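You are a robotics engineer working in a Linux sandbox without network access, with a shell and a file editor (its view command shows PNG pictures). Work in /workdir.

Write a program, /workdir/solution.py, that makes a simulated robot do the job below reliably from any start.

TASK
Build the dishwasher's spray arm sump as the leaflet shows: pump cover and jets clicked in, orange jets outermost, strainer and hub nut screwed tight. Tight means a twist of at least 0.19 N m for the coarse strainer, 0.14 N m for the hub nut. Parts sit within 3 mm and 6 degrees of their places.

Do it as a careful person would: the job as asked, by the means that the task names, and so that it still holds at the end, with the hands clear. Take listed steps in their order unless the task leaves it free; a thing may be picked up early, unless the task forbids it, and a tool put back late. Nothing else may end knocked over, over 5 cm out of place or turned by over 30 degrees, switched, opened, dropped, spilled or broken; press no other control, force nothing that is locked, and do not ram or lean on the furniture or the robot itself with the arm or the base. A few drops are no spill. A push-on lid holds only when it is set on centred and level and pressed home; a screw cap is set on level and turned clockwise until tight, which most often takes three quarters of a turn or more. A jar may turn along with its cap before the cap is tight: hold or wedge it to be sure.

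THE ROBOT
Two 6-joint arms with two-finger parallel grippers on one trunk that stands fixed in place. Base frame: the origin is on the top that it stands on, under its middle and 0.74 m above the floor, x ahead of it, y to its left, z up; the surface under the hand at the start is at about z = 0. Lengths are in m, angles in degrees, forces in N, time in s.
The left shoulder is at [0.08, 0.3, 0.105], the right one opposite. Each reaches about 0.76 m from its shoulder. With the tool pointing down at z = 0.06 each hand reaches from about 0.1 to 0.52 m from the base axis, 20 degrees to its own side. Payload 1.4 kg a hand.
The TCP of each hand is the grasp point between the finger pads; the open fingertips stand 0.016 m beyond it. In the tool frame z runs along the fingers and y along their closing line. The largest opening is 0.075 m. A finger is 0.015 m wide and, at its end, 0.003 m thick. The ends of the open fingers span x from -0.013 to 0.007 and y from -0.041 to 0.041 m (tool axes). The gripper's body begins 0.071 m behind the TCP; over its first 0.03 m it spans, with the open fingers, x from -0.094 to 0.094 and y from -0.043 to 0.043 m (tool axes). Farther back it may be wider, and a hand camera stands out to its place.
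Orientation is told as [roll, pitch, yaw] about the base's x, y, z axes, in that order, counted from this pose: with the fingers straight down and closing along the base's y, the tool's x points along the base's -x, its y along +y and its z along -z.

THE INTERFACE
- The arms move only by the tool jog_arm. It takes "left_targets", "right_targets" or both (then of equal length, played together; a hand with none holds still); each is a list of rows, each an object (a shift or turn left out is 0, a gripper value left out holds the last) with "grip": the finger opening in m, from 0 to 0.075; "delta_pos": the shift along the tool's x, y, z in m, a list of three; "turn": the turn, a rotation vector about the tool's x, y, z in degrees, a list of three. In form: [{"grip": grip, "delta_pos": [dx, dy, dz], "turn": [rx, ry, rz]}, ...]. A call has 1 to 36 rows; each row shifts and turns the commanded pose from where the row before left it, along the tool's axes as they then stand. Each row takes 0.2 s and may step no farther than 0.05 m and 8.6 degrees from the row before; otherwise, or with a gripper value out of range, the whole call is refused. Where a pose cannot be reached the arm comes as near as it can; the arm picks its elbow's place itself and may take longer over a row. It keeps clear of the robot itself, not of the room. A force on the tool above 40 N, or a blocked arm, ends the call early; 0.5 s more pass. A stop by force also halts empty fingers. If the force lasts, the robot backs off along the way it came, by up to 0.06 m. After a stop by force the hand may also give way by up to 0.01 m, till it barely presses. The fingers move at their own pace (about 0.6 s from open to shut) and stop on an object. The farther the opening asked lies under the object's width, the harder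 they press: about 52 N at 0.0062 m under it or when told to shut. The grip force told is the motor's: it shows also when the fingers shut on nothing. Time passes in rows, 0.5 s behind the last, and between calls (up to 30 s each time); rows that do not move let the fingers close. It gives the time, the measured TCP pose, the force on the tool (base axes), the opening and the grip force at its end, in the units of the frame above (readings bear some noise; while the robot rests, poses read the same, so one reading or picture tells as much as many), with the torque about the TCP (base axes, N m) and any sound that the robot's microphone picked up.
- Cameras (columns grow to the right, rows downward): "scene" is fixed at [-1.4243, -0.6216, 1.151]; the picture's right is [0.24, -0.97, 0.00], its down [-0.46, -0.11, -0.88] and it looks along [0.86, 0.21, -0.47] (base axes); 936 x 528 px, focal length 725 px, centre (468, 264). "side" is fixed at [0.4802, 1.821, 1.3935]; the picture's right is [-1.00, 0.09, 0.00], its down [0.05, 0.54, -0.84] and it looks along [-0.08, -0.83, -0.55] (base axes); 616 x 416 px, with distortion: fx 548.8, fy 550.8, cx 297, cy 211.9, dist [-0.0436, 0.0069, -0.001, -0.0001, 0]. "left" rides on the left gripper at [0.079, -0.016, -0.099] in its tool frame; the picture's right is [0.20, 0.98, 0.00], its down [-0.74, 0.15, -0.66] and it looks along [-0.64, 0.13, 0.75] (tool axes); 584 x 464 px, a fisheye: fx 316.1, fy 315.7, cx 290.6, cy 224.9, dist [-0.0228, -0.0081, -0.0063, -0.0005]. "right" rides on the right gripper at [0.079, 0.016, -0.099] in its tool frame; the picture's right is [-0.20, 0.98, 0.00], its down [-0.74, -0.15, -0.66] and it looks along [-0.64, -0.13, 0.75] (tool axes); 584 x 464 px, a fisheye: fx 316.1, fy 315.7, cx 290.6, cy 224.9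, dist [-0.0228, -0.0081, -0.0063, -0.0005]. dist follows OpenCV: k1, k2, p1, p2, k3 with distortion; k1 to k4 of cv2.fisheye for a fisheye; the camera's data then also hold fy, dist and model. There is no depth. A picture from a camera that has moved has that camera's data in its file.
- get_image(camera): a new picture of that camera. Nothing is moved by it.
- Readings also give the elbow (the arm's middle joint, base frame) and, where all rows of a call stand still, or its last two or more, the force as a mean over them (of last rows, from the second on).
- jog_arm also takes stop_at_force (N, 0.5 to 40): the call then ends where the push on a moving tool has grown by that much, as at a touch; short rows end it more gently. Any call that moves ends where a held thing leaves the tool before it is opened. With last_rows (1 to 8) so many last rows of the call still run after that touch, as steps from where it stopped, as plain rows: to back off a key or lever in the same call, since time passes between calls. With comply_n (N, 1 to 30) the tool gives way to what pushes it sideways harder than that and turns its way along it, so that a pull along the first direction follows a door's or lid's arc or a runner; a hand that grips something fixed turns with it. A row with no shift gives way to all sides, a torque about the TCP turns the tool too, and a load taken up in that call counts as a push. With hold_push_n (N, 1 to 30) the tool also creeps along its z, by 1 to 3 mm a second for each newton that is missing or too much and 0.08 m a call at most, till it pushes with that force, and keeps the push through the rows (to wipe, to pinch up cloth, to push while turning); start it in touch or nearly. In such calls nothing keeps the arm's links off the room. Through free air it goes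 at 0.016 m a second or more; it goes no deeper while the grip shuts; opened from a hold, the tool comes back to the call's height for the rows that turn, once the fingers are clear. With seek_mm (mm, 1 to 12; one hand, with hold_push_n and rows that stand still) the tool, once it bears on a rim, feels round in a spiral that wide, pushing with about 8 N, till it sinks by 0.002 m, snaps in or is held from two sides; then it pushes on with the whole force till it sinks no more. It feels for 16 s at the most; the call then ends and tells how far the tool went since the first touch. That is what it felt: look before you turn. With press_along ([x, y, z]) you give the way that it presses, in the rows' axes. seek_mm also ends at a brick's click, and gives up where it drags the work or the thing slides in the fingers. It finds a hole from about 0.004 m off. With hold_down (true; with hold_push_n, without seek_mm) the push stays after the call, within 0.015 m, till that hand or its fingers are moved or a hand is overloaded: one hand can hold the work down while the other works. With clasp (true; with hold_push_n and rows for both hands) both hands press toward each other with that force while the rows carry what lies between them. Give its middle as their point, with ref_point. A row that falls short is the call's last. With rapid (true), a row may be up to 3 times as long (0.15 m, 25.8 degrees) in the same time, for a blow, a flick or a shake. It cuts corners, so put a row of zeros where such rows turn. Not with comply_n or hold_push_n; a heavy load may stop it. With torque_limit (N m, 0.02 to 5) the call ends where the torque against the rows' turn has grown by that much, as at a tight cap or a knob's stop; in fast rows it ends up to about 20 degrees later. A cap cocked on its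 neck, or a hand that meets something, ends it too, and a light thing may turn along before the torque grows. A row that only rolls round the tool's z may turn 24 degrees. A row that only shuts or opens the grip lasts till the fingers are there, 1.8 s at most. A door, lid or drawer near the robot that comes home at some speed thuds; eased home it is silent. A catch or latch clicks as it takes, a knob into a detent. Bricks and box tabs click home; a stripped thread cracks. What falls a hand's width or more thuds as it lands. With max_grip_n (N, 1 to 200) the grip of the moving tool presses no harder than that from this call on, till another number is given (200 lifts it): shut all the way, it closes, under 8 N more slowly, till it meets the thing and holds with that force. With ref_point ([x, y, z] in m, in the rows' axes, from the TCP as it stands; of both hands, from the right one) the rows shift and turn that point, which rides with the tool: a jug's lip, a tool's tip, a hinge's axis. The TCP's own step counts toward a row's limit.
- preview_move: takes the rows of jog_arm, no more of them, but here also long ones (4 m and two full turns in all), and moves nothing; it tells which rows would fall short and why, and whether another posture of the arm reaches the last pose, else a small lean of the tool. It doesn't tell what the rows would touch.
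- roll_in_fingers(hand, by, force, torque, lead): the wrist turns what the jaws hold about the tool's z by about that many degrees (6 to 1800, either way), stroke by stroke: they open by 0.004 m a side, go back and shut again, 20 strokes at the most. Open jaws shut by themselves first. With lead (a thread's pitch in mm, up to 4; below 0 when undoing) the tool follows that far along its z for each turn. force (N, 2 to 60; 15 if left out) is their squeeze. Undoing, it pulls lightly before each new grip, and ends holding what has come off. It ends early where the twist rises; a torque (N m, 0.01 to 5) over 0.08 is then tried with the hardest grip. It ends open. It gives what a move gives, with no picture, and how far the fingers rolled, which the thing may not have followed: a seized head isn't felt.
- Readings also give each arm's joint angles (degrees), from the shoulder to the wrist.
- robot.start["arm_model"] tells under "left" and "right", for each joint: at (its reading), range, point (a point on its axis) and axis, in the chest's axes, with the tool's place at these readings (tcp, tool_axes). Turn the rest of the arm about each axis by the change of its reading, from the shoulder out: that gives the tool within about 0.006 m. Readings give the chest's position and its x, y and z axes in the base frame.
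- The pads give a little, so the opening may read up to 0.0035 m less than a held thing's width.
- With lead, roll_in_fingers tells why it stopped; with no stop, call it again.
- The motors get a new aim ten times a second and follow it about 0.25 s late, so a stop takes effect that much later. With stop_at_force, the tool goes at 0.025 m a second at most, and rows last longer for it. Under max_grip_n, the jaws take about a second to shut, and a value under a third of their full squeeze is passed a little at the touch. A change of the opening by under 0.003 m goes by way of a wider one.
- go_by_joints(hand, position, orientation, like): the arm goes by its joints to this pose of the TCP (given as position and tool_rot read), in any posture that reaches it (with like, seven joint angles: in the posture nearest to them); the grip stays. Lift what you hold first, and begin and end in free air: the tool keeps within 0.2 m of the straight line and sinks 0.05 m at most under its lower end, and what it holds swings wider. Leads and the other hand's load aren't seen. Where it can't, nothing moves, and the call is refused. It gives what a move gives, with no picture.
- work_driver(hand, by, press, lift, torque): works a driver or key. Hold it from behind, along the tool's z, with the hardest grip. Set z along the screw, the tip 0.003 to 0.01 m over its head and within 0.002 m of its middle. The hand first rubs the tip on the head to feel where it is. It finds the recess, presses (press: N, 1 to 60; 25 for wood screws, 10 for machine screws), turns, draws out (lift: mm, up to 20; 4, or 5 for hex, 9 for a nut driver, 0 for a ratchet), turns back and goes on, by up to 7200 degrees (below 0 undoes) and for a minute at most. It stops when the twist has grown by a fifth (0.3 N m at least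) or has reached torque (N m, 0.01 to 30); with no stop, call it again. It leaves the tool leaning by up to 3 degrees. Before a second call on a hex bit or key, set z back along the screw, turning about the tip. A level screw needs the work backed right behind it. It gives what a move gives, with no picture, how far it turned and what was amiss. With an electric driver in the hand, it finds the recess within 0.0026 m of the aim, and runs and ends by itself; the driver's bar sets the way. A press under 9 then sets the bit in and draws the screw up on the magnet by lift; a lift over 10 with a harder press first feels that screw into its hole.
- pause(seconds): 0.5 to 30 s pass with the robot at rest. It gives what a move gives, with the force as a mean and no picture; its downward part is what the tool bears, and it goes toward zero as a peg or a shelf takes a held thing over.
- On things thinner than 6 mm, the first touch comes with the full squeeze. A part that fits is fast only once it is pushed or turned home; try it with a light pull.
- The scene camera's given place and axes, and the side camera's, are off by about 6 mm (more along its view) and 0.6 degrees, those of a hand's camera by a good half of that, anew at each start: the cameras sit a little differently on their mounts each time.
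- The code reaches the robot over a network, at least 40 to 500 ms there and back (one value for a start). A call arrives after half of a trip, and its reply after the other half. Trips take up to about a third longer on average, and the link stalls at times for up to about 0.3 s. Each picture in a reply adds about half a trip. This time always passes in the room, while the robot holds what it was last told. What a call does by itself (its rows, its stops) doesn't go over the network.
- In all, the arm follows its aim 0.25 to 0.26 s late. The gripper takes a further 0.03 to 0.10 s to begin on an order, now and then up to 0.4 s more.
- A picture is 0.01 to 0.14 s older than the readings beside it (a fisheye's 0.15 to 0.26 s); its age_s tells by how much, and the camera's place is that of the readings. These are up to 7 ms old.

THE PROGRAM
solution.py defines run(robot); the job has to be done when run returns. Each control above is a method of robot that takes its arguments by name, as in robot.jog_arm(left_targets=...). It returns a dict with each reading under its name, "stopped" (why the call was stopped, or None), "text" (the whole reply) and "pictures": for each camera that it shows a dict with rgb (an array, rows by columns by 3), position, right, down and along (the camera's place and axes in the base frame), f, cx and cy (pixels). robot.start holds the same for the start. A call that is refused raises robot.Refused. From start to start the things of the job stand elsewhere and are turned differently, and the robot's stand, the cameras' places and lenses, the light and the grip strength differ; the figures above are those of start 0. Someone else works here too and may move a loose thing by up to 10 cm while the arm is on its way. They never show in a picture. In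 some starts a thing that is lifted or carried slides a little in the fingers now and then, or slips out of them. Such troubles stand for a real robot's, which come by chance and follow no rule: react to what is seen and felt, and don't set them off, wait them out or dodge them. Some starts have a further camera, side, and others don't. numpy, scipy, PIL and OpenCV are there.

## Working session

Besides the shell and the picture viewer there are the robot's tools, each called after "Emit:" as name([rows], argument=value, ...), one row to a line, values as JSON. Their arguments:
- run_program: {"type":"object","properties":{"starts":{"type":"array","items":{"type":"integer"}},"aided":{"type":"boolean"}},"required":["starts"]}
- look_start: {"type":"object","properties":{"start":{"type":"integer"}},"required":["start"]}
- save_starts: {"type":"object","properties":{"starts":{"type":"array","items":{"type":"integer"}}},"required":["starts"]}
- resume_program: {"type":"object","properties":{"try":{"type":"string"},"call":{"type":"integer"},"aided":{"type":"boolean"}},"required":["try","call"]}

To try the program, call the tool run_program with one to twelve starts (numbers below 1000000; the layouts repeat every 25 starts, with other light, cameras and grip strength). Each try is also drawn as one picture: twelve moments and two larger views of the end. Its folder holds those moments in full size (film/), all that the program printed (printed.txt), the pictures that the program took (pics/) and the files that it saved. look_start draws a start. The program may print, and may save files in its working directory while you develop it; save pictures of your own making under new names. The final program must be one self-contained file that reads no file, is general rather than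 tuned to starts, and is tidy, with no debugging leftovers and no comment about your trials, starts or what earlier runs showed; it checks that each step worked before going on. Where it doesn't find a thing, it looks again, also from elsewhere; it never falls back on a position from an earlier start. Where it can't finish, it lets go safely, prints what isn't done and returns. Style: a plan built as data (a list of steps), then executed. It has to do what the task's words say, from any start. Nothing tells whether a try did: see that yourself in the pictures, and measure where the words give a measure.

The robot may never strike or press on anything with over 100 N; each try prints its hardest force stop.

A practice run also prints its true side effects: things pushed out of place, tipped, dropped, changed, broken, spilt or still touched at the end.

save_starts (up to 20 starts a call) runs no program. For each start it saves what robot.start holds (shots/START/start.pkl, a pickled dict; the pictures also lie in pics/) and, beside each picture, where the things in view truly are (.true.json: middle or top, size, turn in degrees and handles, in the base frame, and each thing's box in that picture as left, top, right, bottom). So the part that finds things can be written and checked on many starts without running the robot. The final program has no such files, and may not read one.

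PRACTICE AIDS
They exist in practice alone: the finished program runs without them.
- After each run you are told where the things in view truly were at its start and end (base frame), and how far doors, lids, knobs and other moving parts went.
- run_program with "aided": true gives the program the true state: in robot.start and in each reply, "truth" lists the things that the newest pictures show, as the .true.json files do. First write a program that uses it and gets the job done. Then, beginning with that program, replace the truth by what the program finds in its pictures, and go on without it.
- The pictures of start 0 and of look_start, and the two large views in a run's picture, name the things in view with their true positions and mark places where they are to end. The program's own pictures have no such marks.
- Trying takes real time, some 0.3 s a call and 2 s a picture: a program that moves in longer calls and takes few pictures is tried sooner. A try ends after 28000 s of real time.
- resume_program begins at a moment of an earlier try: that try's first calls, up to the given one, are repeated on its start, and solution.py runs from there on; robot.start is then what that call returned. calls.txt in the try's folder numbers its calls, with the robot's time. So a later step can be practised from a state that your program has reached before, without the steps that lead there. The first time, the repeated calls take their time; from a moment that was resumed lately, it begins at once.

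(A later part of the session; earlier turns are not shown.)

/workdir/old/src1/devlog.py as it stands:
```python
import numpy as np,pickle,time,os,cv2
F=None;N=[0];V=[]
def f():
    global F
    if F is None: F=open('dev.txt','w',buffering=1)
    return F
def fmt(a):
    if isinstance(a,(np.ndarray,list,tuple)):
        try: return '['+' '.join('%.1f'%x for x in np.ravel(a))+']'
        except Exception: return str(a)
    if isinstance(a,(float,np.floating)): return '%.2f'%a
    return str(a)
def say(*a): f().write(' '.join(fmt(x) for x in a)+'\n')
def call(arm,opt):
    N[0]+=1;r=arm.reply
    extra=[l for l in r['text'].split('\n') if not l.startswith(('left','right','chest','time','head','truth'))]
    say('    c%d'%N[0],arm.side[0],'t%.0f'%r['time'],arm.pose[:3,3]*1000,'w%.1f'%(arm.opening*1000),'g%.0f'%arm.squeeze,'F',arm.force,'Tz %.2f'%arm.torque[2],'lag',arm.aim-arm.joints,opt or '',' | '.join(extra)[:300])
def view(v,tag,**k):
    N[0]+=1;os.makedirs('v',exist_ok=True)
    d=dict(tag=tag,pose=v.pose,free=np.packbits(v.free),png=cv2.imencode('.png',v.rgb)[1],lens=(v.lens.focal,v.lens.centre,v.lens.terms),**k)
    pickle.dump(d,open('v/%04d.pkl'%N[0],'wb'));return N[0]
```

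```bash
cd /workdir && cat src/a_geometry.py src/b_shapes.py src/c_gripper.py
```

```text
"""Builds the dishwasher's spray arm sump as the leaflet shows.

The hand cameras do all the measuring. Each picture is matched with edge models of the sump, its
board and the parts; that tells where the hand truly is, how a part sits in the fingers and how far
it is from its seat. Poses are 4 x 4 matrices, lengths are in m, the models' own sizes in mm.
"""
from collections import namedtuple
from copy import copy
from dataclasses import dataclass
from functools import lru_cache
from itertools import combinations, islice, product

import cv2
import numpy as np
from scipy.spatial.transform import Rotation

MM = 0.001
X, Y, Z = np.eye(3)


# ---------------------------------------------------------------- geometry

def unit(v):
    v = np.asarray(v, float)
    return v / (np.linalg.norm(v, axis=-1, keepdims=True) + 1e-12)


def spin(rotvec):
    """Rotation matrix of a rotation vector in degrees."""
    return cv2.Rodrigues(np.radians(np.asarray(rotvec, float)))[0]


def spin_of(matrix):
    """Rotation vector in degrees of a rotation matrix."""
    return Rotation.from_matrix(matrix[:3, :3]).as_rotvec(degrees=True)


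def about(axis, degrees):
    """Rotation matrices about the x, y or z axis, told as 0, 1 or 2."""
    angle, first, second = np.radians(degrees), (axis + 1) % 3, (axis + 2) % 3
    matrix = np.zeros(np.shape(angle) + (3, 3))
    matrix[..., axis, axis] = 1
    matrix[..., first, first] = matrix[..., second, second] = np.cos(angle)
    matrix[..., second, first], matrix[..., first, second] = np.sin(angle), -np.sin(angle)
    return matrix


def frame(position=(0, 0, 0), rotation=np.eye(3)):
    batch = np.broadcast_shapes(np.shape(position)[:-1], np.shape(rotation)[:-2])
    pose = np.zeros(batch + (4, 4))
    pose[..., :3, :3], pose[..., :3, 3], pose[..., 3, 3] = rotation, position, 1
    return pose


def inverse(pose):
    return frame(-pose[:3, :3].T @ pose[:3, 3], pose[:3, :3].T)


def carry(pose, points):
    if pose.ndim == 3:
        return np.asarray(points, float) @ pose[:, :3, :3].transpose(0, 2, 1) + pose[:, None, :3, 3]
    return np.asarray(points, float) @ pose[:3, :3].T + pose[:3, 3]


def shifted(pose, by):
    return frame(by) @ pose


def turn_about(pivot, rotvec):
    rotation = spin(rotvec)
    return frame(pivot - rotation @ pivot, rotation)


def angle_between(a, b):
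    return np.degrees(np.arccos(np.clip(unit(a) @ unit(b), -1, 1)))


def swing(a, b):
    """The shortest rotation vector that takes direction a to direction b."""
    return unit(np.cross(a, b)) * angle_between(a, b)


def heading(degrees):
    return about(2, degrees)[..., 0]


def bearing(v):
    return np.degrees(np.arctan2(v[..., 1], v[..., 0]))


def wrap(degrees, period=360):
    return (degrees + period / 2) % period - period / 2


def between(a, b, share):
    """The pose that lies this share of the way from a to b."""
    rotation = spin(share * spin_of(b @ inverse(a))) @ a[:3, :3]
    return frame(a[:3, 3] + share * (b[:3, 3] - a[:3, 3]), rotation)


def gap(a, b):
    """Distance and angle between two poses."""
    return np.linalg.norm(a[:3, 3] - b[:3, 3]), np.linalg.norm(spin_of(b @ inverse(a)))
from a_geometry import *  # DEV


# ---------------------------------------------------------------- edge models

# A paint tells how a surface stands out from what lies behind it, as weights on the logarithms
# of brightness, red over green and green over blue.
LIGHT, DARK = (1, 0, 0), (-1, 0, 0)
WHITE, BLACK, GREY = (0.8, -0.5, -0.5), (-0.8, -0.4, -0.4), (-0.15, -0.8, -0.8)
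RED, GREEN, BLUE = (0, 1, -0.2), (0, -0.8, 0.1), (0, -0.5, -0.5)
YELLOW, ORANGE = (0.1, -0.3, 0.8), (0.1, 0.7, 0.7)
EITHER = (0, 0, 0)

# The least and the most by which each paint's three logarithms differ from those of the wood.
HUES = {WHITE: ((0.2, -0.5, -0.6), (9, -0.12, -0.15)), GREY: ((-0.8, -0.5, -0.6), (0.45, -0.15, -0.2)),
        BLACK: ((-9, -0.5, -0.6), (0, -0.08, -0.12)), RED: ((-9, 0.45, -9), (9, 9, 0.05)),
        GREEN: ((-9, -9, -0.2), (9, -0.5, 9)), BLUE: ((-9, -9, -9), (9, -0.35, -0.55)),
        YELLOW: ((-9, -0.4, 0.2), (9, 0.06, 9)), ORANGE: ((-0.6, 0.13, 0.02), (9, 0.5, 9))}

Edges = namedtuple("Edges", "point tangent outward paint")


def join(groups):
    return Edges(*(np.concatenate(column) for column in zip(*groups)))


class Shape:
    """A rigid thing as a camera sees it: sharp edges, round outlines, and solids that hide them."""

    def __init__(self):
        self.sharp = np.zeros((0, 6, 3))
        self.cones, self.tubes, self.boxes = [], [], []

    def add_edge(self, point, tangent, face, other_face, paint, crease):
        """Edge points between two faces. Where both faces show, the crease's paint counts."""
        crease = (np.nan,) * 3 if crease is None else crease
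        columns = np.broadcast_arrays(point * MM, tangent, face, other_face, paint, crease)
        self.sharp = np.concatenate([self.sharp, np.stack(columns, axis=1)])

    def circle(self, radius, z, paint, at=(0, 0), faces=((0, 1), (1, 0)), crease=LIGHT):
        """A round edge; its two faces are given by their normals as (radial, upward)."""
        count = int(np.clip(2.6 * radius, 16, 64))
        ring = heading(np.arange(count) * 360 / count)
        normals = [unit(ring * radial + Z * upward) for radial, upward in faces]
        self.add_edge(ring * radius + [*at, z], np.cross(Z, ring), *normals, paint, crease)
        return self

    def lathe(self, profile, paint, at=(0, 0), bore=0, crease=None):
        """A turned body, by the (radius, z) corners of its outside from the bottom up."""
        corners = np.array([(0, profile[0][1]), *profile, (0, profile[-1][1])], float)
        normals = unit(np.diff(corners, axis=0)[:, ::-1] * [1, -1])
        for (radius, z), below, above in zip(profile, normals, normals[1:]):
            if below[0] * above[1] - below[1] * above[0] > 0.01:
                self.circle(radius, z, paint, at, (above, below), crease)
        for (r0, z0), (r1, z1) in zip(profile, profile[1:]):
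            if z1 > z0:
                self.cones.append((np.array([*at, r0, z0, r1, z1]) * MM, paint))
                self.tube(min(r0, r1), z0, z1, at, bore)
        return self

    def hole(self, radius, z, at=(0, 0), paint=LIGHT, crease=LIGHT, up=1):
        return self.circle(radius, z, paint, at, ((0, up), (-1, 0)), crease)

    def line(self, start, end, face, other_face, paint, crease=None, step=6):
        start, end = np.array(start, float), np.array(end, float)
        count = max(2, int(np.linalg.norm(end - start) / step))
        points = start + np.outer((np.arange(count) + 0.5) / count, end - start)
        self.add_edge(points, unit(end - start), unit(face), unit(other_face), paint, crease)
        return self

    def prism(self, outline, z0, z1, paint, crease=LIGHT, step=6, foot=True):
        """The top and bottom edges of an upright body with an anticlockwise outline."""
        for a, b in zip(outline, [*outline[1:], outline[0]]):
            side = (b[1] - a[1], a[0] - b[0], 0)
            self.line((*a, z1), (*b, z1), Z, side, paint, crease, step)
            if foot:
                self.line((*a, z0), (*b, z0), side, -Z, paint, None, step)
        return self

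    def solid(self, low, high):
        self.boxes.append(np.array([low, high]) * MM)
        return self

    def edges(self, eye):
        """The edges that face an eye in the shape's own frame, hidden or not."""
        point, tangent, face, other, paint, crease = self.sharp.transpose(1, 0, 2)
        sight = unit(eye - point)
        shows, other_shows = (face * sight).sum(1) > 0, (other * sight).sum(1) > 0
        outline = shows != other_shows
        keep = outline | (shows & other_shows & ~np.isnan(crease[:, 0]))
        outward = np.where(outline[:, None], face + other, other - face)
        paint = np.where(outline[:, None], paint, crease)
        groups = [Edges(point[keep], tangent[keep], outward[keep], paint[keep])]
        for (x, y, r0, z0, r1, z1), cone_paint in self.cones:
            offset, slope = eye - [x, y, z0], (r1 - r0) / (z1 - z0)
            cosine = (r0 + slope * offset[2]) / (np.hypot(*offset[:2]) + 1e-9)
            if abs(cosine) >= 1:
                continue
            count = max(1, int((z1 - z0) / 0.0025))
            height = (np.arange(count)[:, None] + 0.5) / count * (z1 - z0)
            for side in (-1, 1):
                out = heading(bearing(offset) + side * np.degrees(np.arccos(cosine)))
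                along = Z + slope * out
                points = [x, y, z0] + r0 * out + height * along
                groups.append(Edges(*np.broadcast_arrays(points, unit(along), out, cone_paint)))
        return join(groups)

    def hides(self, points, eye, margin=-0.0004):
        """Which points have one of the solids, grown by the margin, between them and the eye."""
        sight = eye - points
        sight = np.where(np.abs(sight) < 1e-9, 1e-9, sight)
        hidden = np.zeros(len(points), bool)
        for low, high in self.boxes:
            t0, t1 = (low - margin - points) / sight, (high + margin - points) / sight
            enter, leave = np.minimum(t0, t1).max(1), np.maximum(t0, t1).min(1)
            hidden |= np.maximum(enter, 0) < np.minimum(leave, 1)
        for x, y, bore, radius, z0, z1 in self.tubes:
            ends = (np.array([[z0 - margin], [z1 + margin]]) - points[:, 2]) / sight[:, 2]
            enter, leave = np.maximum(ends.min(0), 0), np.minimum(ends.max(0), 1)
            start, run = points[:, :2] - [x, y], sight[:, :2]
            nearest = np.clip(-(start * run).sum(1) / (run * run).sum(1), enter, leave)
            least, first, last = (np.hypot(*(start + run * t[:, None]).T)
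                                  for t in (nearest, enter, leave))
            hidden |= ((enter < leave) & (least < radius + margin)
                       & (np.maximum(first, last) > bore - margin))
        return hidden

    def tube(self, radius, z0, z1, at=(0, 0), bore=0):
        self.tubes.append(np.array([*at, bore, radius, z0, z1]) * MM)
        return self

    def pieces(self):
        """The corners of each solid."""
        ring = heading(np.arange(16) * 22.5)
        return ([np.array(list(product(*box.T))) for box in self.boxes]
                + [np.vstack([ring * radius + [x, y, z] for z in heights])
                   for x, y, _, radius, *heights in self.tubes])


def rectangle(half_x, half_y, at=(0, 0)):
    return [(at[0] + sx * half_x, at[1] + sy * half_y)
            for sx, sy in ((-1, -1), (1, -1), (1, 1), (-1, 1))]


class Group:
    """Shapes, each at its pose, that are matched as one. Some only hide the others."""

    def __init__(self, members, screens=()):
        self.members, self.all = list(members), [*members, *screens]

    def pieces(self):
        return [carry(pose, piece) for shape, pose in self.members for piece in shape.pieces()]

    def edges(self, eye):
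        groups = []
        for shape, pose in self.members:
            point, tangent, outward, paint = shape.edges(carry(inverse(pose), eye))
            turn = pose[:3, :3].T
            groups.append(Edges(carry(pose, point), tangent @ turn, outward @ turn, paint))
        return join(groups)

    def hides(self, points, eye, margin=-0.0004):
        hidden = np.zeros(len(points), bool)
        for shape, pose in self.all:
            into, left = inverse(pose), ~hidden
            hidden[left] = shape.hides(carry(into, points[left]), carry(into, eye), margin)
        return hidden
from b_shapes import *  # DEV


# ---------------------------------------------------------------- the gripper, in the tool frame

OPEN, TIP = 0.075, 0.016
FINGER_BACK = [(5.35, 2.8, 16), (5.9, 7.3, -11.4), (6.1, 24.8, -53.5)]
FINGER_FRONT = [(5.35, 0, 16), (5.4, 3.25, -58)]
FINGER_FAR = [(-5.35, 0, 16), (-17.5, 0.1, 3), (-51.9, 2.3, -36)]
FINGER_PIECES = [
    [(5.4, 0, 16), (5.4, 2.8, 16), (-5.4, 0, 16), (-5.4, 2.8, 16), (5.9, 7.3, -11.4),
     (5.4, 1, -11.4), (-17.5, 0, 3), (-30, 1, -11.4), (-30, 7, -11.4)],
    [(5.9, 7.3, -11.4), (5.4, 1, -11.4), (-30, 1, -11.4), (-30, 7, -11.4), (6.1, 25, -53),
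     (6, 25.5, -76), (5.4, 3, -76), (-74, 3.5, -60), (-74, 25, -62)],
]
PALM = [(x, y, z) for x in (-90, 9) for y in (-48, 48) for z in (-68, -104)]


def finger_points(points, side, opening):
    return (np.array(points, float) + Y * opening / MM / 2) * [1, side, 1]


def finger_shape(opening):
    shape = Shape()
    for side in (-1, 1):
        back, front, far = (finger_points(points, side, opening)
                            for points in (FINGER_BACK, FINGER_FRONT, FINGER_FAR))
        pad, slope = (0, -side, -0.06), (-1, 0, 0.7)
        for start, end, face, other, step in (
                (back[0], back[1], X, (0, side, 0.15), 2), (back[1], back[2], X, (0, side, 0.46), 2),
                (front[0], front[1], X, pad, 2), (front[0], back[0], X, Z, 1),
                (front[0], far[0], pad, Z, 1.5), (far[0], far[1], pad, slope, 2),
                (far[1], far[2], pad, slope, 3)):
            shape.line(start, end, face, other, BLACK, None, step)
    return shape


def filled(corners, step):
    """Points, about a step apart, along all lines between the corners of a convex piece."""
    points = np.vstack([np.linspace(a, b, int(np.linalg.norm(b - a) / step) + 2)
                        for a, b in combinations(np.array(corners, float), 2)])
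    return points[np.unique(np.rint(points / step), axis=0, return_index=True)[1]]


@lru_cache(None)
def gripper_pieces(opening_mm):
    """Points on the convex pieces of the gripper that its camera sees."""
    pieces = [(finger_points(piece, side, opening_mm * MM), step)
              for side in (-1, 1) for piece, step in zip(FINGER_PIECES, (4, 14))] + [(PALM, 20)]
    return [np.vstack([corners, filled(corners, step)]) * MM for corners, step in pieces]


@lru_cache(None)
def hand_points(side, opening_mm):
    """Points all over a hand, with its wrist, its camera and the camera's bar."""
    camera = np.array([87, 17 if side == "right" else -17, -109])
    box = camera + 17 * unit(list(product((-1, 0, 1), repeat=3)))
    bar = np.linspace((-44, 0, -102), camera + 7 * Z, 14)
    wrist = [heading(angle) * 32 + (-44, 0, z) for angle in range(0, 360, 45) for z in (-125, -160, -195)]
    return np.vstack([*gripper_pieces(opening_mm), np.vstack([box, bar, wrist]) * MM])
```

```bash
cd /workdir && cat src/e_chain.py src/h_room.py src/f_arm.py
```

```text
from d_matching import *  # DEV


# ---------------------------------------------------------------- kinematics

JOINTS = [0, 1, 3, 4, 5, 6]
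FINGERS_DOWN = np.diag([-1.0, 1, -1])


def tool_reading(reply, side):
    turn = Rotation.from_euler("xyz", reply[side + "_tool_rot"], degrees=True)
    return frame(reply[side + "_position"], turn.as_matrix() @ FINGERS_DOWN)


class Chain:
    """An arm's six joints in degrees: facing, shoulder, elbow and the wrist's pitch, side, roll."""

    def __init__(self, model, chest):
        points = np.array(model["point"])[JOINTS] + chest
        axes = unit(np.array(model["axis"])[JOINTS])
        tool_axes = Rotation.from_matrix(np.array(model["tool_axes"]).T).as_matrix()
        tool = frame(np.add(model["tcp"], chest), tool_axes)
        points[4] = points[5] + axes[5] * ((points[4] - points[5]) @ axes[5])
        self.base, self.wrist = points[0] * [1, 1, 0], carry(inverse(tool), points[4])
        self.shoulder = np.array([np.hypot(*(points[1] - points[0])[:2]), points[1, 2]])
        self.links = np.linalg.norm(np.diff(points[1:5], axis=0), axis=1)
        self.home = self.solve(tool)
        sense = np.sign((self.posture(self.home)[2] * axes).sum(1))
        travel = np.array(model["range"])[JOINTS].T - np.array(model["at"])[JOINTS]
        self.low, self.high = np.sort(self.home + sense * travel, axis=0)
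        self.low[2] = max(self.low[2], 8)

    def posture(self, joints):
        """The tool's pose, and a point on each joint's axis with its direction."""
        facing, side, roll = joints[..., 0], joints[..., 4], joints[..., 5]
        slopes = np.cumsum(joints[..., 1:4], axis=-1)
        out, across = heading(facing), heading(facing + 90)
        point = self.base + out * self.shoulder[0] + Z * self.shoulder[1]
        points = [self.base + 0 * out, point]
        for length, slope in zip(self.links, np.radians(np.moveaxis(slopes, -1, 0))[..., None]):
            points.append(points[-1] + length * (out * np.sin(slope) + Z * np.cos(slope)))
        pitched = about(2, facing) @ about(1, slopes[..., 2] - 180)
        rotation = pitched @ about(0, side) @ about(2, roll) @ FINGERS_DOWN
        axes = [Z + 0 * out, across, across, across, pitched[..., 0], -rotation[..., 2]]
        pose = frame(points[-1] - rotation @ self.wrist, rotation)
        return pose, np.stack([*points, points[-1]], axis=-2), np.stack(axes, axis=-2)

    def pose(self, joints):
        return self.posture(joints)[0]

    def solve(self, pose):
        """The joints for a pose, whatever their limits."""
        wrist = pose[..., :3, :3] @ self.wrist + pose[..., :3, 3] - self.base
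        facing = bearing(wrist)
        turn = about(2, -facing) @ pose[..., :3, :3] @ FINGERS_DOWN
        pitch = np.arctan2(turn[..., 0, 2], turn[..., 2, 2])
        side = -np.arcsin(np.clip(turn[..., 1, 2], -1, 1))
        roll = np.arctan2(turn[..., 1, 0], turn[..., 1, 1])
        upper, fore, last = self.links
        out = np.hypot(wrist[..., 0], wrist[..., 1]) + last * np.sin(pitch) - self.shoulder[0]
        up = wrist[..., 2] + last * np.cos(pitch) - self.shoulder[1]
        cosine = (out ** 2 + up ** 2 - upper ** 2 - fore ** 2) / (2 * upper * fore)
        bend = np.arccos(np.clip(cosine, -1, 1))
        slope = np.arctan2(out, up) - np.arctan2(fore * np.sin(bend), upper + fore * np.cos(bend))
        rest = np.degrees([slope, bend, pitch + np.pi - slope - bend, side, roll])
        return np.stack([facing, *rest], axis=-1)

    def slack(self, pose):
        """How many degrees the joints for a pose stay within their limits."""
        joints = self.solve(pose)
        return np.minimum(joints - self.low, self.high - joints).min(-1)
from c_gripper import *  # DEV


# ---------------------------------------------------------------- keeping clear

class Room:
    """A height map of all that stands on the table. What is clear here is clear straight up, too."""

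    CORNER, SIZE = np.array([-0.15, -0.85]), (1400, 900)
    MARGINS = np.array([0, 2, 4, 6, 9, 13, 20])

    def __init__(self, solids):
        top = np.zeros(self.SIZE, np.uint8)
        pieces = [carry(pose, piece) for shape, pose in solids for piece in shape.pieces()]
        for piece in sorted(pieces, key=lambda points: points[:, 2].max()):
            hull = cv2.convexHull(np.rint((piece[:, :2] - self.CORNER) / MM).astype(np.int32))
            cv2.fillConvexPoly(top, hull, int(np.clip(round(piece[:, 2].max() / MM), 0, 255)))
        self.levels = []
        for margin in range(self.MARGINS[-1] + 1):
            if margin in self.MARGINS:
                self.levels.append(top.ravel())
            top = cv2.dilate(top, cv2.getStructuringElement(margin % 2, (3, 3)))

    def cells(self, points):
        cell = np.clip(np.rint((points[..., :2] - self.CORNER) / MM), 0, np.flip(self.SIZE) - 1)
        return (cell[..., 1] * self.SIZE[1] + cell[..., 0]).astype(int)

    def height(self, points):
        return self.levels[0][self.cells(points)] * MM

    def clearance(self, poses, points):
        """For each pose, how many mm its points keep clear sideways, and half of that downward."""
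        points = carry(poses, points)
        cells, heights = self.cells(points), np.minimum(points[..., 2] / MM, 254)
        kept, left = np.full(len(poses), -1), np.arange(len(poses))
        for margin, level in zip(self.MARGINS, self.levels):
            left = left[(heights[left] >= level[cells[left]] + margin / 2).all(1)]
            kept[left] = margin
        return kept
from h_room import *  # DEV
from e_chain import *  # DEV
import devlog  # DEV


SLACK = 5


class Trouble(Exception):
    """A step has not worked."""


class Drift:
    """A Kalman filter for how far the hand truly lies from where its motors read it.

    The error is a twist, made up of the arm's mounting and, for each joint, an offset, a wave over
    its travel, a sag, its backlash and a remainder that is forgotten as the joint moves on.
    """

    MOUNTING = [0.008, 0.012, 0.003, *np.radians([0.4, 0.4, 1.5])]
    PER_JOINT = np.radians([1.2, 0.7, 0.7, 0.5, 0.1, 0.22])

    def __init__(self, chain, joints):
        self.chain, self.joints, self.play = chain, joints, np.zeros(6)
        spread = np.append(self.MOUNTING, np.repeat(self.PER_JOINT, 6))
        self.state, self.covariance = np.zeros(len(spread)), np.diag(spread ** 2)
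        self.state[-12:-6] = np.radians([-0.12, 0, 0, -0.08, -0.12, -0.08])

    def effects(self, joints, play):
        pose, points, axes = self.chain.posture(joints)
        twists = np.hstack([np.cross(points, axes), axes]).T
        lever = np.cross(points[4] - points, -Z)
        angles = np.radians(joints)
        terms = (1, np.sin(angles), np.cos(angles), (lever * axes).sum(1) / 0.3, play, 1)
        return np.hstack([np.eye(6)] + [twists * term for term in terms])

    def error(self, joints, play=None):
        return screw(self.effects(joints, self.play if play is None else play) @ self.state)

    def ways(self):
        effects = self.effects(self.joints, self.play)
        floor = freedom(self.chain.pose(self.joints)[:3, 3], 0.0007, 0.15)
        return np.linalg.cholesky(effects @ self.covariance @ effects.T + floor.T @ floor).T

    def moved(self, joints):
        change, self.joints = joints - self.joints, joints
        self.play = np.clip(self.play + change / 0.15, -1, 1)
        kept = np.ones(len(self.state))
        kept[-6:] = np.exp(-(np.abs(change) + 0.3 * np.abs(change).max() + 0.2) / 20)
        self.state *= kept
        self.covariance *= np.outer(kept, kept)
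        self.covariance += np.diag(1 - kept ** 2) * self.PER_JOINT[-1] ** 2

    def shaken(self, by):
        """A push may have shifted the board, which all is measured from."""
        self.covariance[:6, :6] += np.diag(np.array([by, by, 0, 0, 0, by]) ** 2)

    def observe(self, error, ways):
        ways = np.vstack([ways, freedom(self.chain.pose(self.joints)[:3, 3], 0.0003, 0.08)])
        effects = self.effects(self.joints, self.play)
        spread = effects @ self.covariance @ effects.T + ways.T @ ways
        gain = np.linalg.solve(spread, effects @ self.covariance).T
        self.state += gain @ (twist_of(error) - effects @ self.state)
        self.covariance -= gain @ spread @ gain.T
        self.covariance = (self.covariance + self.covariance.T) / 2


class Arm:
    """Moves one arm to true poses, making up for its joints' friction and its readings' error."""

    ROW_SHIFT, ROW_TURN, ROWS = 0.048, 8.4, 36
    GIVE = np.degrees(1 / np.array([80, 80, 80, 10, 10, 10]))

    def __init__(self, robot, side):
        self.robot, self.side = robot, side
        self.chain = Chain(robot.start["arm_model"][side], robot.start["chest position"])
        self.drift = Drift(self.chain, self.chain.home)
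        self.snaps = 0
        self.read(robot.start)
        self.lost_aim()
        self.friction = np.array([0.45, 1.0, 0.9, 0.9, 0.7, 1.0])
        self.given_mount = inverse(self.chain.pose(self.joints)) @ camera_pose(robot.start["pictures"][side])
        self.mount = self.given_mount

    # -- what the arm knows about itself

    def read(self, reply):
        self.note(tool_reading(reply, self.side))
        self.opening = reply[self.side + "_gripper_width"]
        self.force = np.array(reply.get(self.side + "_mean force", reply[self.side + "_contact_force"]))
        self.torque = np.array(reply[self.side + "_wrist_torque"])
        self.reply = reply
        self.snaps += "snap" in reply["text"].partition("heard:")[2]

    def note(self, read_pose):
        self.joints = self.chain.solve(read_pose)
        self.drift.moved(self.joints)
        self.reckon()

    def reckon(self):
        self.pose = self.drift.error(self.joints) @ self.chain.pose(self.joints)

    def correct(self, true_pose, ways):
        self.drift.observe(true_pose @ inverse(self.chain.pose(self.joints)), ways)
        self.reckon()

    def solve(self, goal):
        """The joint readings at which the hand truly is at the goal."""
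        joints = self.chain.solve(goal)
        for _ in range(3):
            joints = self.chain.solve(inverse(self.drift.error(joints)) @ goal)
        return joints

    def points(self, opening=None):
        return hand_points(self.side, round((self.opening if opening is None else opening) / MM))

    def picture(self):
        """A new view in the tool's frame, with the gripper masked."""
        reply = self.robot.get_image(camera=self.side)
        self.truth = reply.get("truth")  # DEV
        view = View(reply["pictures"][self.side])
        self.note(view.pose @ inverse(self.given_mount))
        view.pose = self.mount
        view.free = view.beside(gripper_pieces(round(self.opening / MM)))
        return view

    def find_mount(self, picture):
        """Finds how the camera sits on the hand, from the fingers' outline."""
        view = View(picture)
        view.pose = self.given_mount
        match = search(view, finger_shape(self.opening), np.eye(4), freedom(view.eye, 0.004, 0.3))
        if match.support > 0.55:
            self.mount = inverse(match.pose) @ self.given_mount
        return match.support > 0.55

    # -- moving

    def send(self, aims, grip=None, rest=0, **options):
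        """Commands a run of joint aims, at least one row for each. Tells if nothing stopped it."""
        rows, pose = [], self.chain.pose(self.aim)
        for aim in aims:
            start, end = pose, self.chain.pose(aim)
            distance, angle = gap(start, end)
            count = int(max(distance / self.ROW_SHIFT, angle / self.ROW_TURN)) + 1
            for index in range(count):
                before, pose = pose, between(start, end, (index + 1) / count)
                step = inverse(before) @ pose
                rows.append({"delta_pos": step[:3, 3].tolist(), "turn": spin_of(step).tolist()})
            self.aim = aim
        rows += [{} for _ in range(rest)]
        if grip is not None:
            rows[0]["grip"] = float(np.clip(grip, 0, OPEN))
        for first in range(0, len(rows), self.ROWS):
            targets = {self.side + "_targets": rows[first:first + self.ROWS]}
            self.read(self.robot.jog_arm(**targets, **options))
            devlog.call(self, options)  # DEV
            if self.reply["stopped"]:
                self.lost_aim()
                return False
        return True

    def lost_aim(self):
        """After the robot has moved by itself, the command is best taken to be the reading."""
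        self.aim, self.way = self.joints.copy(), np.zeros(6)

    def drive(self, targets, grip=None, rest=1, free=True, **options):
        """Leads the joints through targets, each pulled ahead by as much as its friction takes.

        A joint that turns back is pulled by a little less, so that it rather stops short. In free
        air, where a joint comes to rest tells how far ahead of it the command truly is.
        """
        first, edge = self.joints, self.aim - self.joints
        aims, anchor, aim, way = [], first, self.aim, self.way
        for joints in np.clip(targets, self.chain.low + 1.5, self.chain.high - 1.5):
            moving = np.abs(joints - anchor) > 0.05
            way, anchor = np.where(moving, np.sign(joints - anchor), way), np.where(moving, joints, anchor)
            aim = np.where(moving, joints + way * self.friction * np.where(way == self.way, 1, 0.75), aim)
            aims.append(aim)
        turned, self.way = way * self.way < 0, way
        if not self.send(aims, grip, rest, **options):
            return False
        if free and np.linalg.norm(self.force) < 12:
            slid = (self.joints - first) * way > 0.04
            taken = (self.aim - self.joints - edge) * way / 2
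            learn = turned & (slid | (taken > self.friction)) & (np.abs(anchor - first).max() < 15)
            self.friction = np.clip(self.friction + 0.3 * (taken - self.friction) * learn, 0.2, 1.6)
            stuck = np.abs(self.joints - first) < 0.04
            self.aim = np.where(anchor != first, self.joints + way * (self.friction - 0.15 * stuck), self.aim)
            self.aim = self.joints + np.clip(self.aim - self.joints, -self.friction, self.friction)
        return True

    def follow(self, poses, **options):
        return self.drive([self.solve(pose) for pose in poses], **options)

    def miss(self, goal, point, within):
        """How far a point of the hand and its turn are from the goal, in shares of what may be."""
        error = np.append(carry(goal, point) - carry(self.pose, point), spin_of(goal @ inverse(self.pose)))
        return error / np.repeat(within, (2, 1, 2, 1))

    def nudge(self, goal, point, within, **options):
        """A short move by the few joints that are surest to get a point of the hand to the goal."""
        _, points, axes = self.chain.posture(self.joints)
        shifts = np.cross(axes, carry(self.pose, point) - points) * np.radians(1)
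        effects = np.hstack([shifts, axes]) / np.repeat(within, (2, 1, 2, 1))
        miss, choices = self.miss(goal, point, within), []
        for used in np.array(list(product((0, 1), repeat=6))[1:]):
            slopes = effects * used[:, None]
            change = np.linalg.solve(slopes @ slopes.T + 0.01 * np.eye(6), slopes @ miss)
            doubt = self.friction * np.where(change * self.way > 0, 0.12, 0.4)
            cost = ((miss - change @ slopes) ** 2).sum() + ((slopes * doubt[:, None]) ** 2).sum()
            if self.chain.slack(self.chain.pose(self.joints + change)) > 1.5:
                choices.append((cost, change))
        _, change = min(choices, key=lambda choice: choice[0], default=(0, np.zeros(6)))
        count = int(np.linalg.norm(change @ shifts) / 0.002) + 1
        return self.drive(np.linspace(self.joints, self.joints + change, count + 1)[1:], **options)

    def move(self, goal, step=0.02, **options):
        return self.follow(straight(self.pose, goal, step), **options)

    def lean_on(self, point, force):
        """Pulls each joint as far past its aim as a force through this point bends it."""
        _, points, axes = self.chain.posture(self.joints)
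        bent = (np.cross(point - points, force) * axes).sum(1) * self.GIVE
        return self.send(np.linspace(self.aim, self.aim + bent, 7)[1:], rest=2)

    def ease(self):
        """Takes the aim back to where the joints stand, so that the hand presses on nothing."""
        self.send(np.linspace(self.aim, self.joints, 3)[1:])
        self.way = np.zeros(6)

    def grip(self, opening, force=200):
        self.send([], opening, rest=1, max_grip_n=force)

    def ladder(self, pose, top=0.3):
        """Poses a centimetre apart straight above this one, leaning outward where they must."""
        tip, across = carry(pose, Z * TIP), heading(self.chain.solve(pose)[0] + 90)
        leaning = np.array([turn_about(tip, -across * lean) @ pose for lean in range(0, 70, 2)])
        rungs, wanted = [pose], min(SLACK, self.chain.slack(pose))
        for rise in np.arange(0.01, top - tip[2], 0.01):
            leaning = leaning[np.argmax(self.chain.slack(shifted(leaning, Z * rise)) >= wanted):]
            if self.chain.slack(shifted(leaning[0], Z * rise)) < wanted:
                break
            rungs.append(shifted(leaning[0], Z * rise))
        return np.array(rungs)

    def sweep(self, start, end, step, turn):
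        """The poses after the start when all joints go evenly to the end."""
        first, last = self.chain.solve(start), self.chain.solve(end)
        poses = self.chain.pose(np.linspace(first, last, 9))
        distance, angle = np.max([gap(*pair) for pair in zip(poses, poses[1:])], axis=0) * 8
        return self.chain.pose(np.linspace(first, last, int(max(distance / step, angle / turn)) + 2)[1:])

    def overhead(self, joints):
        """The way straight up and then across to a posture high above all things."""
        up = self.ladder(self.pose, 0.23)
        return [*up[:0:-3][::-1], *self.sweep(up[-1], self.chain.pose(np.array(joints, float)), 0.04, 7)]

    def route(self, goal, room, points):
        """The lowest way up, across and down to the goal that keeps the points clear, or None."""
        ladders = [self.ladder(self.pose), self.ladder(goal)]
        tips = [carry(ladder, Z[None] * TIP)[:, 0, 2] for ladder in ladders]
        for wanted, height in product((20, 13, 6), np.arange(0, 0.31, 0.01)):
            up, down = (ladder[:np.searchsorted(tip, height) + 1] for ladder, tip in zip(ladders, tips))
            if room.clearance(np.array([up[-1], down[-1]]), points).min() < wanted:
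                continue
            if room.clearance(self.sweep(up[-1], down[-1], 0.012, 3), points).min() >= wanted:
                across = self.sweep(up[-1], down[-1], 0.035, 7)
                return [*up[:0:-3][::-1], up[-1], *across, down[-1], *down[:-1:2][::-1]]
        return None


def straight(start, goal, step):
    distance, angle = gap(start, goal)
    count = int(max(distance / step, angle / 6)) + 1
    return [between(start, goal, (index + 1) / count) for index in range(count)]
```

```bash
cd /workdir && cat src/d_matching.py src/g_parts.py src/devlog.py
```

```text
from b_shapes import *  # DEV


# ---------------------------------------------------------------- pictures

class Lens:
    """The fisheye of a hand camera."""

    def __init__(self, picture):
        self.focal = np.array([picture["f"], picture.get("fy", picture["f"])])
        self.centre = np.array([picture["cx"], picture["cy"]])
        self.terms = np.append(np.array(picture.get("dist", [0] * 4))[3::-1], 1)

    def project(self, points):
        off_axis = np.hypot(points[..., 0], points[..., 1]) + 1e-12
        angle = np.arctan2(off_axis, points[..., 2])
        bent = np.minimum(angle, 1.3)
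        radius = angle * np.polyval(self.terms, bent * bent)
        return self.centre + self.focal * points[..., :2] * (radius / off_axis)[..., None]

    def rays(self, pixels):
        flat = (np.asarray(pixels, float) - self.centre) / self.focal
        radius = angle = np.hypot(flat[..., 0], flat[..., 1]) + 1e-12
        for _ in range(8):
            angle = radius / np.polyval(self.terms, angle * angle)
        sideways = flat * (np.sin(angle) / radius)[..., None]
        return np.concatenate([sideways, np.cos(angle)[..., None]], axis=-1)


def camera_pose(picture):
    axes = np.array([picture["right"], picture["down"], picture["along"]], float).T
    return frame(picture["position"], Rotation.from_matrix(axes).as_matrix())


def sample(image, pixels):
    return cv2.remap(image, pixels.astype(np.float32), None, cv2.INTER_LINEAR,
                     borderMode=cv2.BORDER_REPLICATE)


class View:
    """A picture, the pose of its camera, and the mask of the pixels that show the room."""

    def __init__(self, picture):
        self.lens, self.pose = Lens(picture), camera_pose(picture)
        self.rgb = np.asarray(picture["rgb"])
        self.colour = cv2.GaussianBlur(self.rgb.astype(np.float32), (0, 0), 0.7)
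        red, green, blue = np.log(self.colour + 10).transpose(2, 0, 1)
        self.tone = np.dstack([(red + green + blue) / 3, red - green, green - blue])
        rows, columns = np.indices(red.shape)
        off_centre = np.hypot(columns - self.lens.centre[0], rows - self.lens.centre[1])
        self.free = off_centre < self.lens.focal[0] * 0.96
        self.free[:3] = self.free[-3:] = self.free[:, :3] = self.free[:, -3:] = False

    @property
    def eye(self):
        return self.pose[:3, 3]

    def project(self, points):
        return self.lens.project(carry(inverse(self.pose), points))

    def rays(self, pixels):
        return self.lens.rays(pixels) @ self.pose[:3, :3].T

    def beside(self, pieces):
        """The mask of the free pixels beside convex pieces, which are given by points."""
        covered = np.zeros(self.free.shape, np.uint8)
        for points in pieces:
            cv2.fillConvexPoly(covered, cv2.convexHull(np.rint(self.project(points)).astype(np.int32)), 1)
        return self.free & (cv2.dilate(covered, np.ones((5, 5), np.uint8)) == 0)

    def shows(self, pixels):
        limits = np.array(self.free.shape[::-1]) - 1
        columns, rows = np.moveaxis(np.clip(np.rint(pixels), 0, limits).astype(int), -1, 0)
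        return self.free[rows, columns]

    def stain(self, paint):
        """The mask of the pixels that have this paint."""
        wooden = self.free & (self.tone[..., 1:] > 0.15).all(-1)
        wood = np.median(self.tone[wooden | (wooden.sum() < 500)], axis=0)
        return cv2.inRange(self.tone - wood, *HUES[paint]) > 0

    def visible(self, shape, pose, others=()):
        """The shape's edges that this view shows, in the shape's frame."""
        eye = carry(inverse(pose), self.eye)
        edges = shape.edges(eye)
        points = carry(pose, edges.point)
        keep = self.shows(self.project(points))
        keep[keep] = ~shape.hides(edges.point[keep], eye)
        for other, other_pose in others:
            into = inverse(other_pose)
            keep[keep] = ~other.hides(carry(into, points[keep]), carry(into, self.eye), 0.0003)
        return Edges(*(column[keep] for column in edges))

    def trace(self, edges, pose):
        """Pixels of the edges and their outward normals in the picture."""
        pixels, ahead, outside = self.project(carry(pose, [
            edges.point, edges.point + 1e-4 * edges.tangent, edges.point + 1e-4 * edges.outward]))
        normals = unit((ahead - pixels)[:, ::-1] * [1, -1])
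        return pixels, normals * np.sign(((outside - pixels) * normals).sum(1, keepdims=True))

    def find(self, pixels, normals, paint, reach):
        """For each edge point, how far out along its normal the edge shows, and how clearly."""
        steps = np.arange(-np.ceil(2 * reach) - 5, np.ceil(2 * reach) + 6) / 2
        track = pixels[:, None] + steps[:, None] * normals[:, None]
        aside = normals[:, None, ::-1] * [1, -1]
        tone, colour = (sum(sample(image, track + k * aside) for k in (-1, 0, 1)) / 3
                        for image in (self.tone, self.colour))
        drop = contrast(tone[:, :-4] - tone[:, 4:], paint[:, None])
        peak = np.zeros(drop.shape, bool)
        peak[:, 1:-1] = (drop[:, 1:-1] >= drop[:, :-2]) & (drop[:, 1:-1] > drop[:, 2:])
        clarity = np.where(peak & (drop > 0.035), drop / (np.abs(drop) + 0.12), 0)
        best = (clarity * np.exp(-(steps[2:-2] / reach) ** 2)).argmax(1)
        index = np.arange(len(best))
        change = colour[:, :-4] - colour[:, 4:]
        slope = (change * unit(change[index, best])[:, None]).sum(2)
        near = np.clip(best[:, None] + np.arange(-2, 3), 1, slope.shape[1] - 2)
        top = near[index, slope[index[:, None], near].argmax(1)]
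        before, middle, after = (slope[index, top + k] for k in (-1, 0, 1))
        fraction = np.clip((after - before) / np.maximum(4 * middle - 2 * (before + after), 1e-6),
                           -0.5, 0.5)
        return steps[top + 2] + fraction / 2, clarity[index, best]


def contrast(change, paint):
    """How much a change of tone looks like stepping from the paint off its edge."""
    return np.where(paint.any(-1), (change * paint).sum(-1), 0.8 * np.abs(change).max(-1))


# ---------------------------------------------------------------- matching models with pictures

Match = namedtuple("Match", "pose support count spread")


def freedom(pivot, shift, turn, axes=np.eye(3)):
    """The ways in which a pose may be off, as twists of one standard deviation each."""
    shifts = np.broadcast_to(shift, 3)[:, None] * axes.T
    turns = np.radians(np.broadcast_to(turn, 3))[:, None] * axes.T
    return np.block([[shifts, np.zeros((3, 3))], [np.cross(pivot, turns), turns]])


def screw(twist):
    """The motion that a twist (shift at the origin, turn in radians) makes."""
    angle = np.linalg.norm(twist[3:]) + 1e-9
    cross = np.cross(np.eye(3), twist[3:] / angle)
    bend = (np.eye(3) + (1 - np.cos(angle)) / angle * cross
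            + (1 - np.sin(angle) / angle) * cross @ cross)
    return frame(bend @ twist[:3], spin(np.degrees(twist[3:])))


def twist_of(motion):
    turn = np.radians(spin_of(motion))
    return np.append(motion[:3, 3] - np.cross(turn, motion[:3, 3]) / 2, turn)


def pixel_motion(view, points, ways):
    """How the pixels of these points move with each of the twists."""
    motion = ways[:, None, :3] + np.cross(ways[:, None, 3:], points)
    return (view.project(points + 0.01 * motion) - view.project(points)) / 0.01


def refine(views, shape, pose, ways, others=(), reaches=(6, 4, 3, 2, 1.5, 1.5), start=None):
    """Draws a shape onto the edges that the views show, within the given ways."""
    amounts = np.zeros(len(ways)) if start is None else start.copy()
    found = total = 0
    for reach in reaches:
        now = screw(amounts @ ways) @ pose
        slopes, offsets, clarities = [np.zeros((0, len(ways)))], [[]], [[]]
        for view in views:
            edges = view.visible(shape, now, others)
            if len(edges.point):
                pixels, normals = view.trace(edges, now)
                offset, clarity = view.find(pixels, normals, edges.paint, reach)
                motion = pixel_motion(view, carry(now, edges.point), ways)
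                slopes.append((motion * normals).sum(2).T)
                offsets.append(offset)
                clarities.append(clarity)
        slope, offset, clarity = map(np.concatenate, (slopes, offsets, clarities))
        step, left = np.zeros(len(ways)), offset
        for _ in range(4):
            weight = clarity / (1 + (left / (0.45 * reach)) ** 2) ** 2 / (0.6 * reach) ** 2
            stiffness = slope.T @ (slope * weight[:, None]) + np.eye(len(ways))
            step = np.linalg.solve(stiffness, slope.T @ (weight * offset) - amounts)
            left = offset - slope @ step
        amounts += step
        found, total = (np.minimum(2 * clarity, 1) * np.exp(-left ** 2 / 2)).sum(), len(left)
    spread = np.linalg.cholesky(np.linalg.inv(stiffness)).T @ ways
    return Match(screw(amounts @ ways) @ pose, found / max(total, 1), found, spread)


def search(view, shape, pose, ways, others=(), keep=4):
    """Like refine, but for a first guess that may be many pixels off."""
    edges = view.visible(shape, pose, others)
    if len(edges.point) < 10:
        return Match(pose, 0, 0, ways)
    edges = Edges(*(column[::len(column) // 300 + 1] for column in edges))
    pixels, normals = view.trace(edges, pose)
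    motion = pixel_motion(view, carry(pose, edges.point), ways)
    across = (motion * normals).sum(2)
    sizes, axes = np.linalg.eigh(across @ across.T / len(pixels))
    random = np.random.default_rng(0)
    amounts = np.zeros((1, len(ways)))
    for scatter, blur, count, survivors in ((99, 4, 1500, 30), (4, 2.5, 1200, 30), (2, 1.5, 900, 30)):
        widths = np.minimum(1.2, scatter / np.sqrt(np.maximum(sizes, 1e-9)))
        noise = random.normal(size=(count, len(ways))) * widths @ axes.T
        amounts = np.vstack([amounts, amounts[np.arange(count) % len(amounts)] + noise])
        moved = pixels + np.tensordot(amounts, motion, 1)
        tone = cv2.GaussianBlur(view.tone, (0, 0), blur)
        change = sample(tone, moved - blur * normals) - sample(tone, moved + blur * normals)
        drop = contrast(change, edges.paint) * view.shows(moved)
        score = (drop / (np.abs(drop) + 0.15)).sum(1) - 0.5 * (amounts ** 2).sum(1)
        amounts = distinct(amounts[np.argsort(-score)[:300]], across, blur / 2, survivors)
    matches = [refine([view], shape, pose, ways, others, (4, 3, 2, 1.5, 1.5), start)
               for start in distinct(amounts, across, 3, keep)]
    return max(matches, key=lambda match: match.count)


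def distinct(amounts, across, apart, count):
    """The first few guesses that differ from each other by more than so many pixels."""
    looks, chosen = amounts @ across, []
    while len(amounts) and len(chosen) < count:
        chosen.append(amounts[0])
        far = np.sqrt(((looks - looks[0]) ** 2).mean(1)) > apart
        amounts, looks = amounts[far], looks[far]
    return np.array(chosen)
from b_shapes import *  # DEV


# ---------------------------------------------------------------- the sump and its parts

# The sump's frame has its origin on the table under the tub's middle, y along the board.
BOARD, RIM, FLOOR = 18, 75.3, 22
BOARD_LOW, BOARD_HIGH = (-207.8, -364.3), (91.2, 403.7)
PUMP, VALVE_SEAT, WELL, POST = (5.3, -68.3), (-39.7, -2.9), (-9.6, 74.4), (32.6, 0.1)
SHOULDER, STUD = 110.5, 144.3
JET_HOLDERS = [(x, y) for x in (-165.9, -107.9) for y in (-195.3, -243.3, -291.3)]
JET_HOLES = (52, 92, 132)


def tub_shape():
    shape = Shape().solid((-80, -125, BOARD), (80, 125, FLOOR)).solid((-88, -75, BOARD), (-80, 75, 26))
    outer, inner = rectangle(79.7, 124.8), rectangle(76.9, 121.4)
    for index, side in enumerate((-Y, X, Y, -X)):
        ends, trim = (index, (index + 1) % 4), 6 * np.cross(Z, side)
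        for corners, z, faces, paint, crease in (
                (outer, RIM, (Z, side), GREY, LIGHT), (inner, RIM, (Z, -side), LIGHT, LIGHT),
                (outer, BOARD, (side, -Z), GREY, None)):
            start, end = (np.append(corners[i], z) for i in ends)
            shape.line(start + trim, end - trim, *faces, paint, crease)
        wall = np.array([(*outer[ends[0]], BOARD), (*inner[ends[1]], RIM)])
        shape.solid(wall.min(0), wall.max(0))
    for at, z, radius, bore in ((PUMP, 36.4, 23.8, 20.3), (VALVE_SEAT, 43.4, 11.1, 6),
                                (WELL, 51.8, 33.25, 29.95)):
        shape.circle(radius, z, LIGHT, at).hole(bore, z, at).tube(radius, FLOOR, z, at, bore)
    shape.circle(1.7, 39.8, LIGHT, PUMP)
    return shape.lathe([(16, FLOOR), (16, SHOULDER), (8, SHOULDER), (8, STUD)], EITHER, POST, crease=LIGHT)


def board_shape():
    middle, half = np.add(BOARD_HIGH, BOARD_LOW) / 2, np.subtract(BOARD_HIGH, BOARD_LOW) / 2
    shape = Shape().prism(rectangle(*half, middle), 0, BOARD, EITHER, step=8, foot=False)
    for at in JET_HOLDERS:
        shape.tube(10, BOARD, 30, at)
    shape.tube(10, BOARD, 33, (-107.9, -340)).solid((-188, -348, BOARD), (-148, -328, 26))
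    return shape.solid((*BOARD_LOW, -10), (*BOARD_HIGH, BOARD))


def behind_board_shape():
    """The space behind the board is left to the leaflet and the tray."""
    shape = Shape().solid((BOARD_HIGH[0], -700, 0), (400, -225, 40))
    for level in range(9):
        shape.solid((117 + 12 * level, -195, 0), (400, 260, 30 * (level + 1)))
    return shape


# Each part's frame has its origin under its middle and z upward, as the part is to sit.

def valve_shape():
    return Shape().lathe([(3, 0), (5, 4), (5, 14.2), (9.65, 14.2), (9.65, 26.2), (8.2, 28.6)], RED)


def impeller_shape():
    shape = Shape().lathe([(17.25, 0), (17.25, 3.1)], GREEN).tube(11, 3, 10)
    return shape.lathe([(7.4, 12), (7.4, 24)], GREEN).hole(3, 24).hole(3, 0, up=-1)


def cover_shape():
    shape = Shape().lathe([(27.8, 0), (27.8, 23), (26.4, 27.6)], WHITE, crease=LIGHT)
    return shape.hole(24.5, 0, up=-1)


def screen_shape():
    shape = Shape().prism(rectangle(119, 74), 0, 3, EITHER, EITHER)
    shape.hole(30.3, 3, (-73.8, -10.2), EITHER, EITHER).hole(18, 3, (0, 31.5), EITHER, EITHER)
    shape.prism(rectangle(24.5, 4.8, (13.1, -30.2)), 3, 24.3, DARK, EITHER, step=3)
    for low, high in (((-119, -74), (-104, 74)), ((-104, -74), (-43, -41)), ((-104, 20), (-43, 74)),
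                      ((-43, -74), (-18, 74)), ((-18, -74), (18, 13)), ((-18, 50), (18, 74)),
                      ((18, -74), (119, 74))):
        shape.solid((*low, 0), (*high, 3))
    return shape.solid((-11.4, -35, 3), (37.4, -25.8, 24.1))


def filter_shape():
    shape = Shape().lathe([(28.05, 0), (28.05, 62.2)], YELLOW, bore=25, crease=LIGHT)
    return shape.hole(24.95, 62.2).hole(24.95, 0, up=-1)


def strainer_shape():
    shape = Shape().lathe([(21.5, 0), (23.2, 3.6), (23.2, 40), (27.7, 40), (27.7, 43.4)], BLACK)
    shape.prism(rectangle(20.6, 5.7), 43.4, 60.1, BLACK, EITHER, step=2, foot=False)
    return shape.solid((-20.6, -5.7, 43.4), (20.6, 5.7, 60.1))


def washer_shape():
    shape = Shape().lathe([(16.1, 0), (16.1, 3.7)], WHITE, bore=8.9, crease=LIGHT)
    return shape.hole(8.9, 3.7, paint=WHITE).hole(8.9, 0, paint=WHITE, up=-1)


def spray_arm_shape():
    half = [(150, 9.3), (144, 14.4), (4, 22.1), (-4, 22.1), (-144, 14.4), (-150, 9.3)]
    shape = Shape().prism(half + [(-x, -y) for x, y in half], 0, 16.2, WHITE, step=5).hole(8.9, 16.2)
    for side in (-1, 1):
        for x in JET_HOLES:
            shape.hole(5.4, 16.2, (side * x, 0))
        for near in range(0, 150, 25):
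            width, ends = 21 - near / 19, sorted([side * near, side * (near + 25)])
            shape.solid((ends[0], -width, 0), (ends[1], width, 16.2))
    return shape


def nut_shape():
    return Shape().lathe([(16.1, 0), (16.1, 18.4), (14.1, 21.8)], BLACK).hole(8.5, 0, up=-1)


def jet_shape(paint):
    return Shape().lathe([(5, 0), (5, 8), (7.7, 8), (7.7, 18.4), (5.8, 22)], paint)


def cup_shape():
    shape = Shape().lathe([(27.5, 0), (27.5, 85)], EITHER, bore=26, crease=LIGHT)
    return shape.hole(26, 85)


def bottle_shape():
    shape = Shape().lathe([(21, 0), (21, 80), (17, 88), (11.5, 93)], EITHER)
    return shape.lathe([(11.5, 93), (11.5, 107), (7, 107), (7, 117)], BLACK)
import numpy as np,pickle,time,os,cv2
cv2.setNumThreads(1)
F=None;N=[0];V=[]
def f():
    global F
    if F is None: F=open('dev.txt','w',buffering=1)
    return F
def fmt(a):
    if isinstance(a,(np.ndarray,list,tuple)):
        try: return '['+' '.join('%.1f'%x for x in np.ravel(a))+']'
        except Exception: return str(a)
    if isinstance(a,(float,np.floating)): return '%.2f'%a
    return str(a)
def say(*a): f().write(' '.join(fmt(x) for x in a)+'\n')
def call(arm,opt):
    N[0]+=1;r=arm.reply
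    extra=[l for l in r['text'].split('\n') if not l.startswith(("hardest","stops so far",'left','right','chest','time','head','truth'))]
    say('    c%d'%N[0],arm.side[0],'t%.0f'%r['time'],arm.pose[:3,3]*1000,'w%.1f'%(arm.opening*1000),'g%.0f'%r[arm.side+'_grip_force'],'F',arm.force,'T[%.2f %.2f %.2f]'%tuple(arm.torque),'lag',arm.aim-arm.joints,{k:v for k,v in opt.items() if k!='press_along'} or '',' | '.join(extra)[:300])
def view(v,bench,match=None,**k):
    N[0]+=1;os.makedirs('v',exist_ok=True);a=bench.arm
    for t in (a.truth if isinstance(getattr(a,'truth',None),list) else []): ALL[t['name'],tuple(np.round(t['centre'],2)) if 'jet' in t['name'] else 0]=t
    d=dict(pose=v.pose,free=np.packbits(v.free),png=cv2.imencode('.png',v.rgb)[1],lens=(v.lens.focal,v.lens.centre,v.lens.terms),tool=a.pose,opening=a.opening,mount=a.mount,joints=a.joints,truth=getattr(a,'truth',None),
      things=[(t.kind.name,t.pose,t.placed) for t in bench.things],held=bench.things.index(bench.held) if bench.held else None,hold=bench.hold,ways=a.drift.ways(),drift=(a.drift.state,a.drift.covariance,a.drift.play),**k)
    pickle.dump(d,open('v/%04d.pkl'%N[0],'wb'));return N[0]
ALL={}
def truth(arm,thing,old=False):
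    T=getattr(arm,'truth',None)
    if old: T=list(ALL.values())
    if not thing or not isinstance(T,list): return ''
    key=thing.kind.name.split()[-1];c=[t for t in T if key in t['name']]
    if not c: return ''
    t=min(c,key=lambda t:np.linalg.norm(t['centre']-thing.middle))
    return 'TRUE %s tilt %s yaw %s err %s'%(fmt(np.array(t['centre'])*1000),t['tilt'],t['yaw'],fmt((thing.middle-t['centre'])*1000))
```

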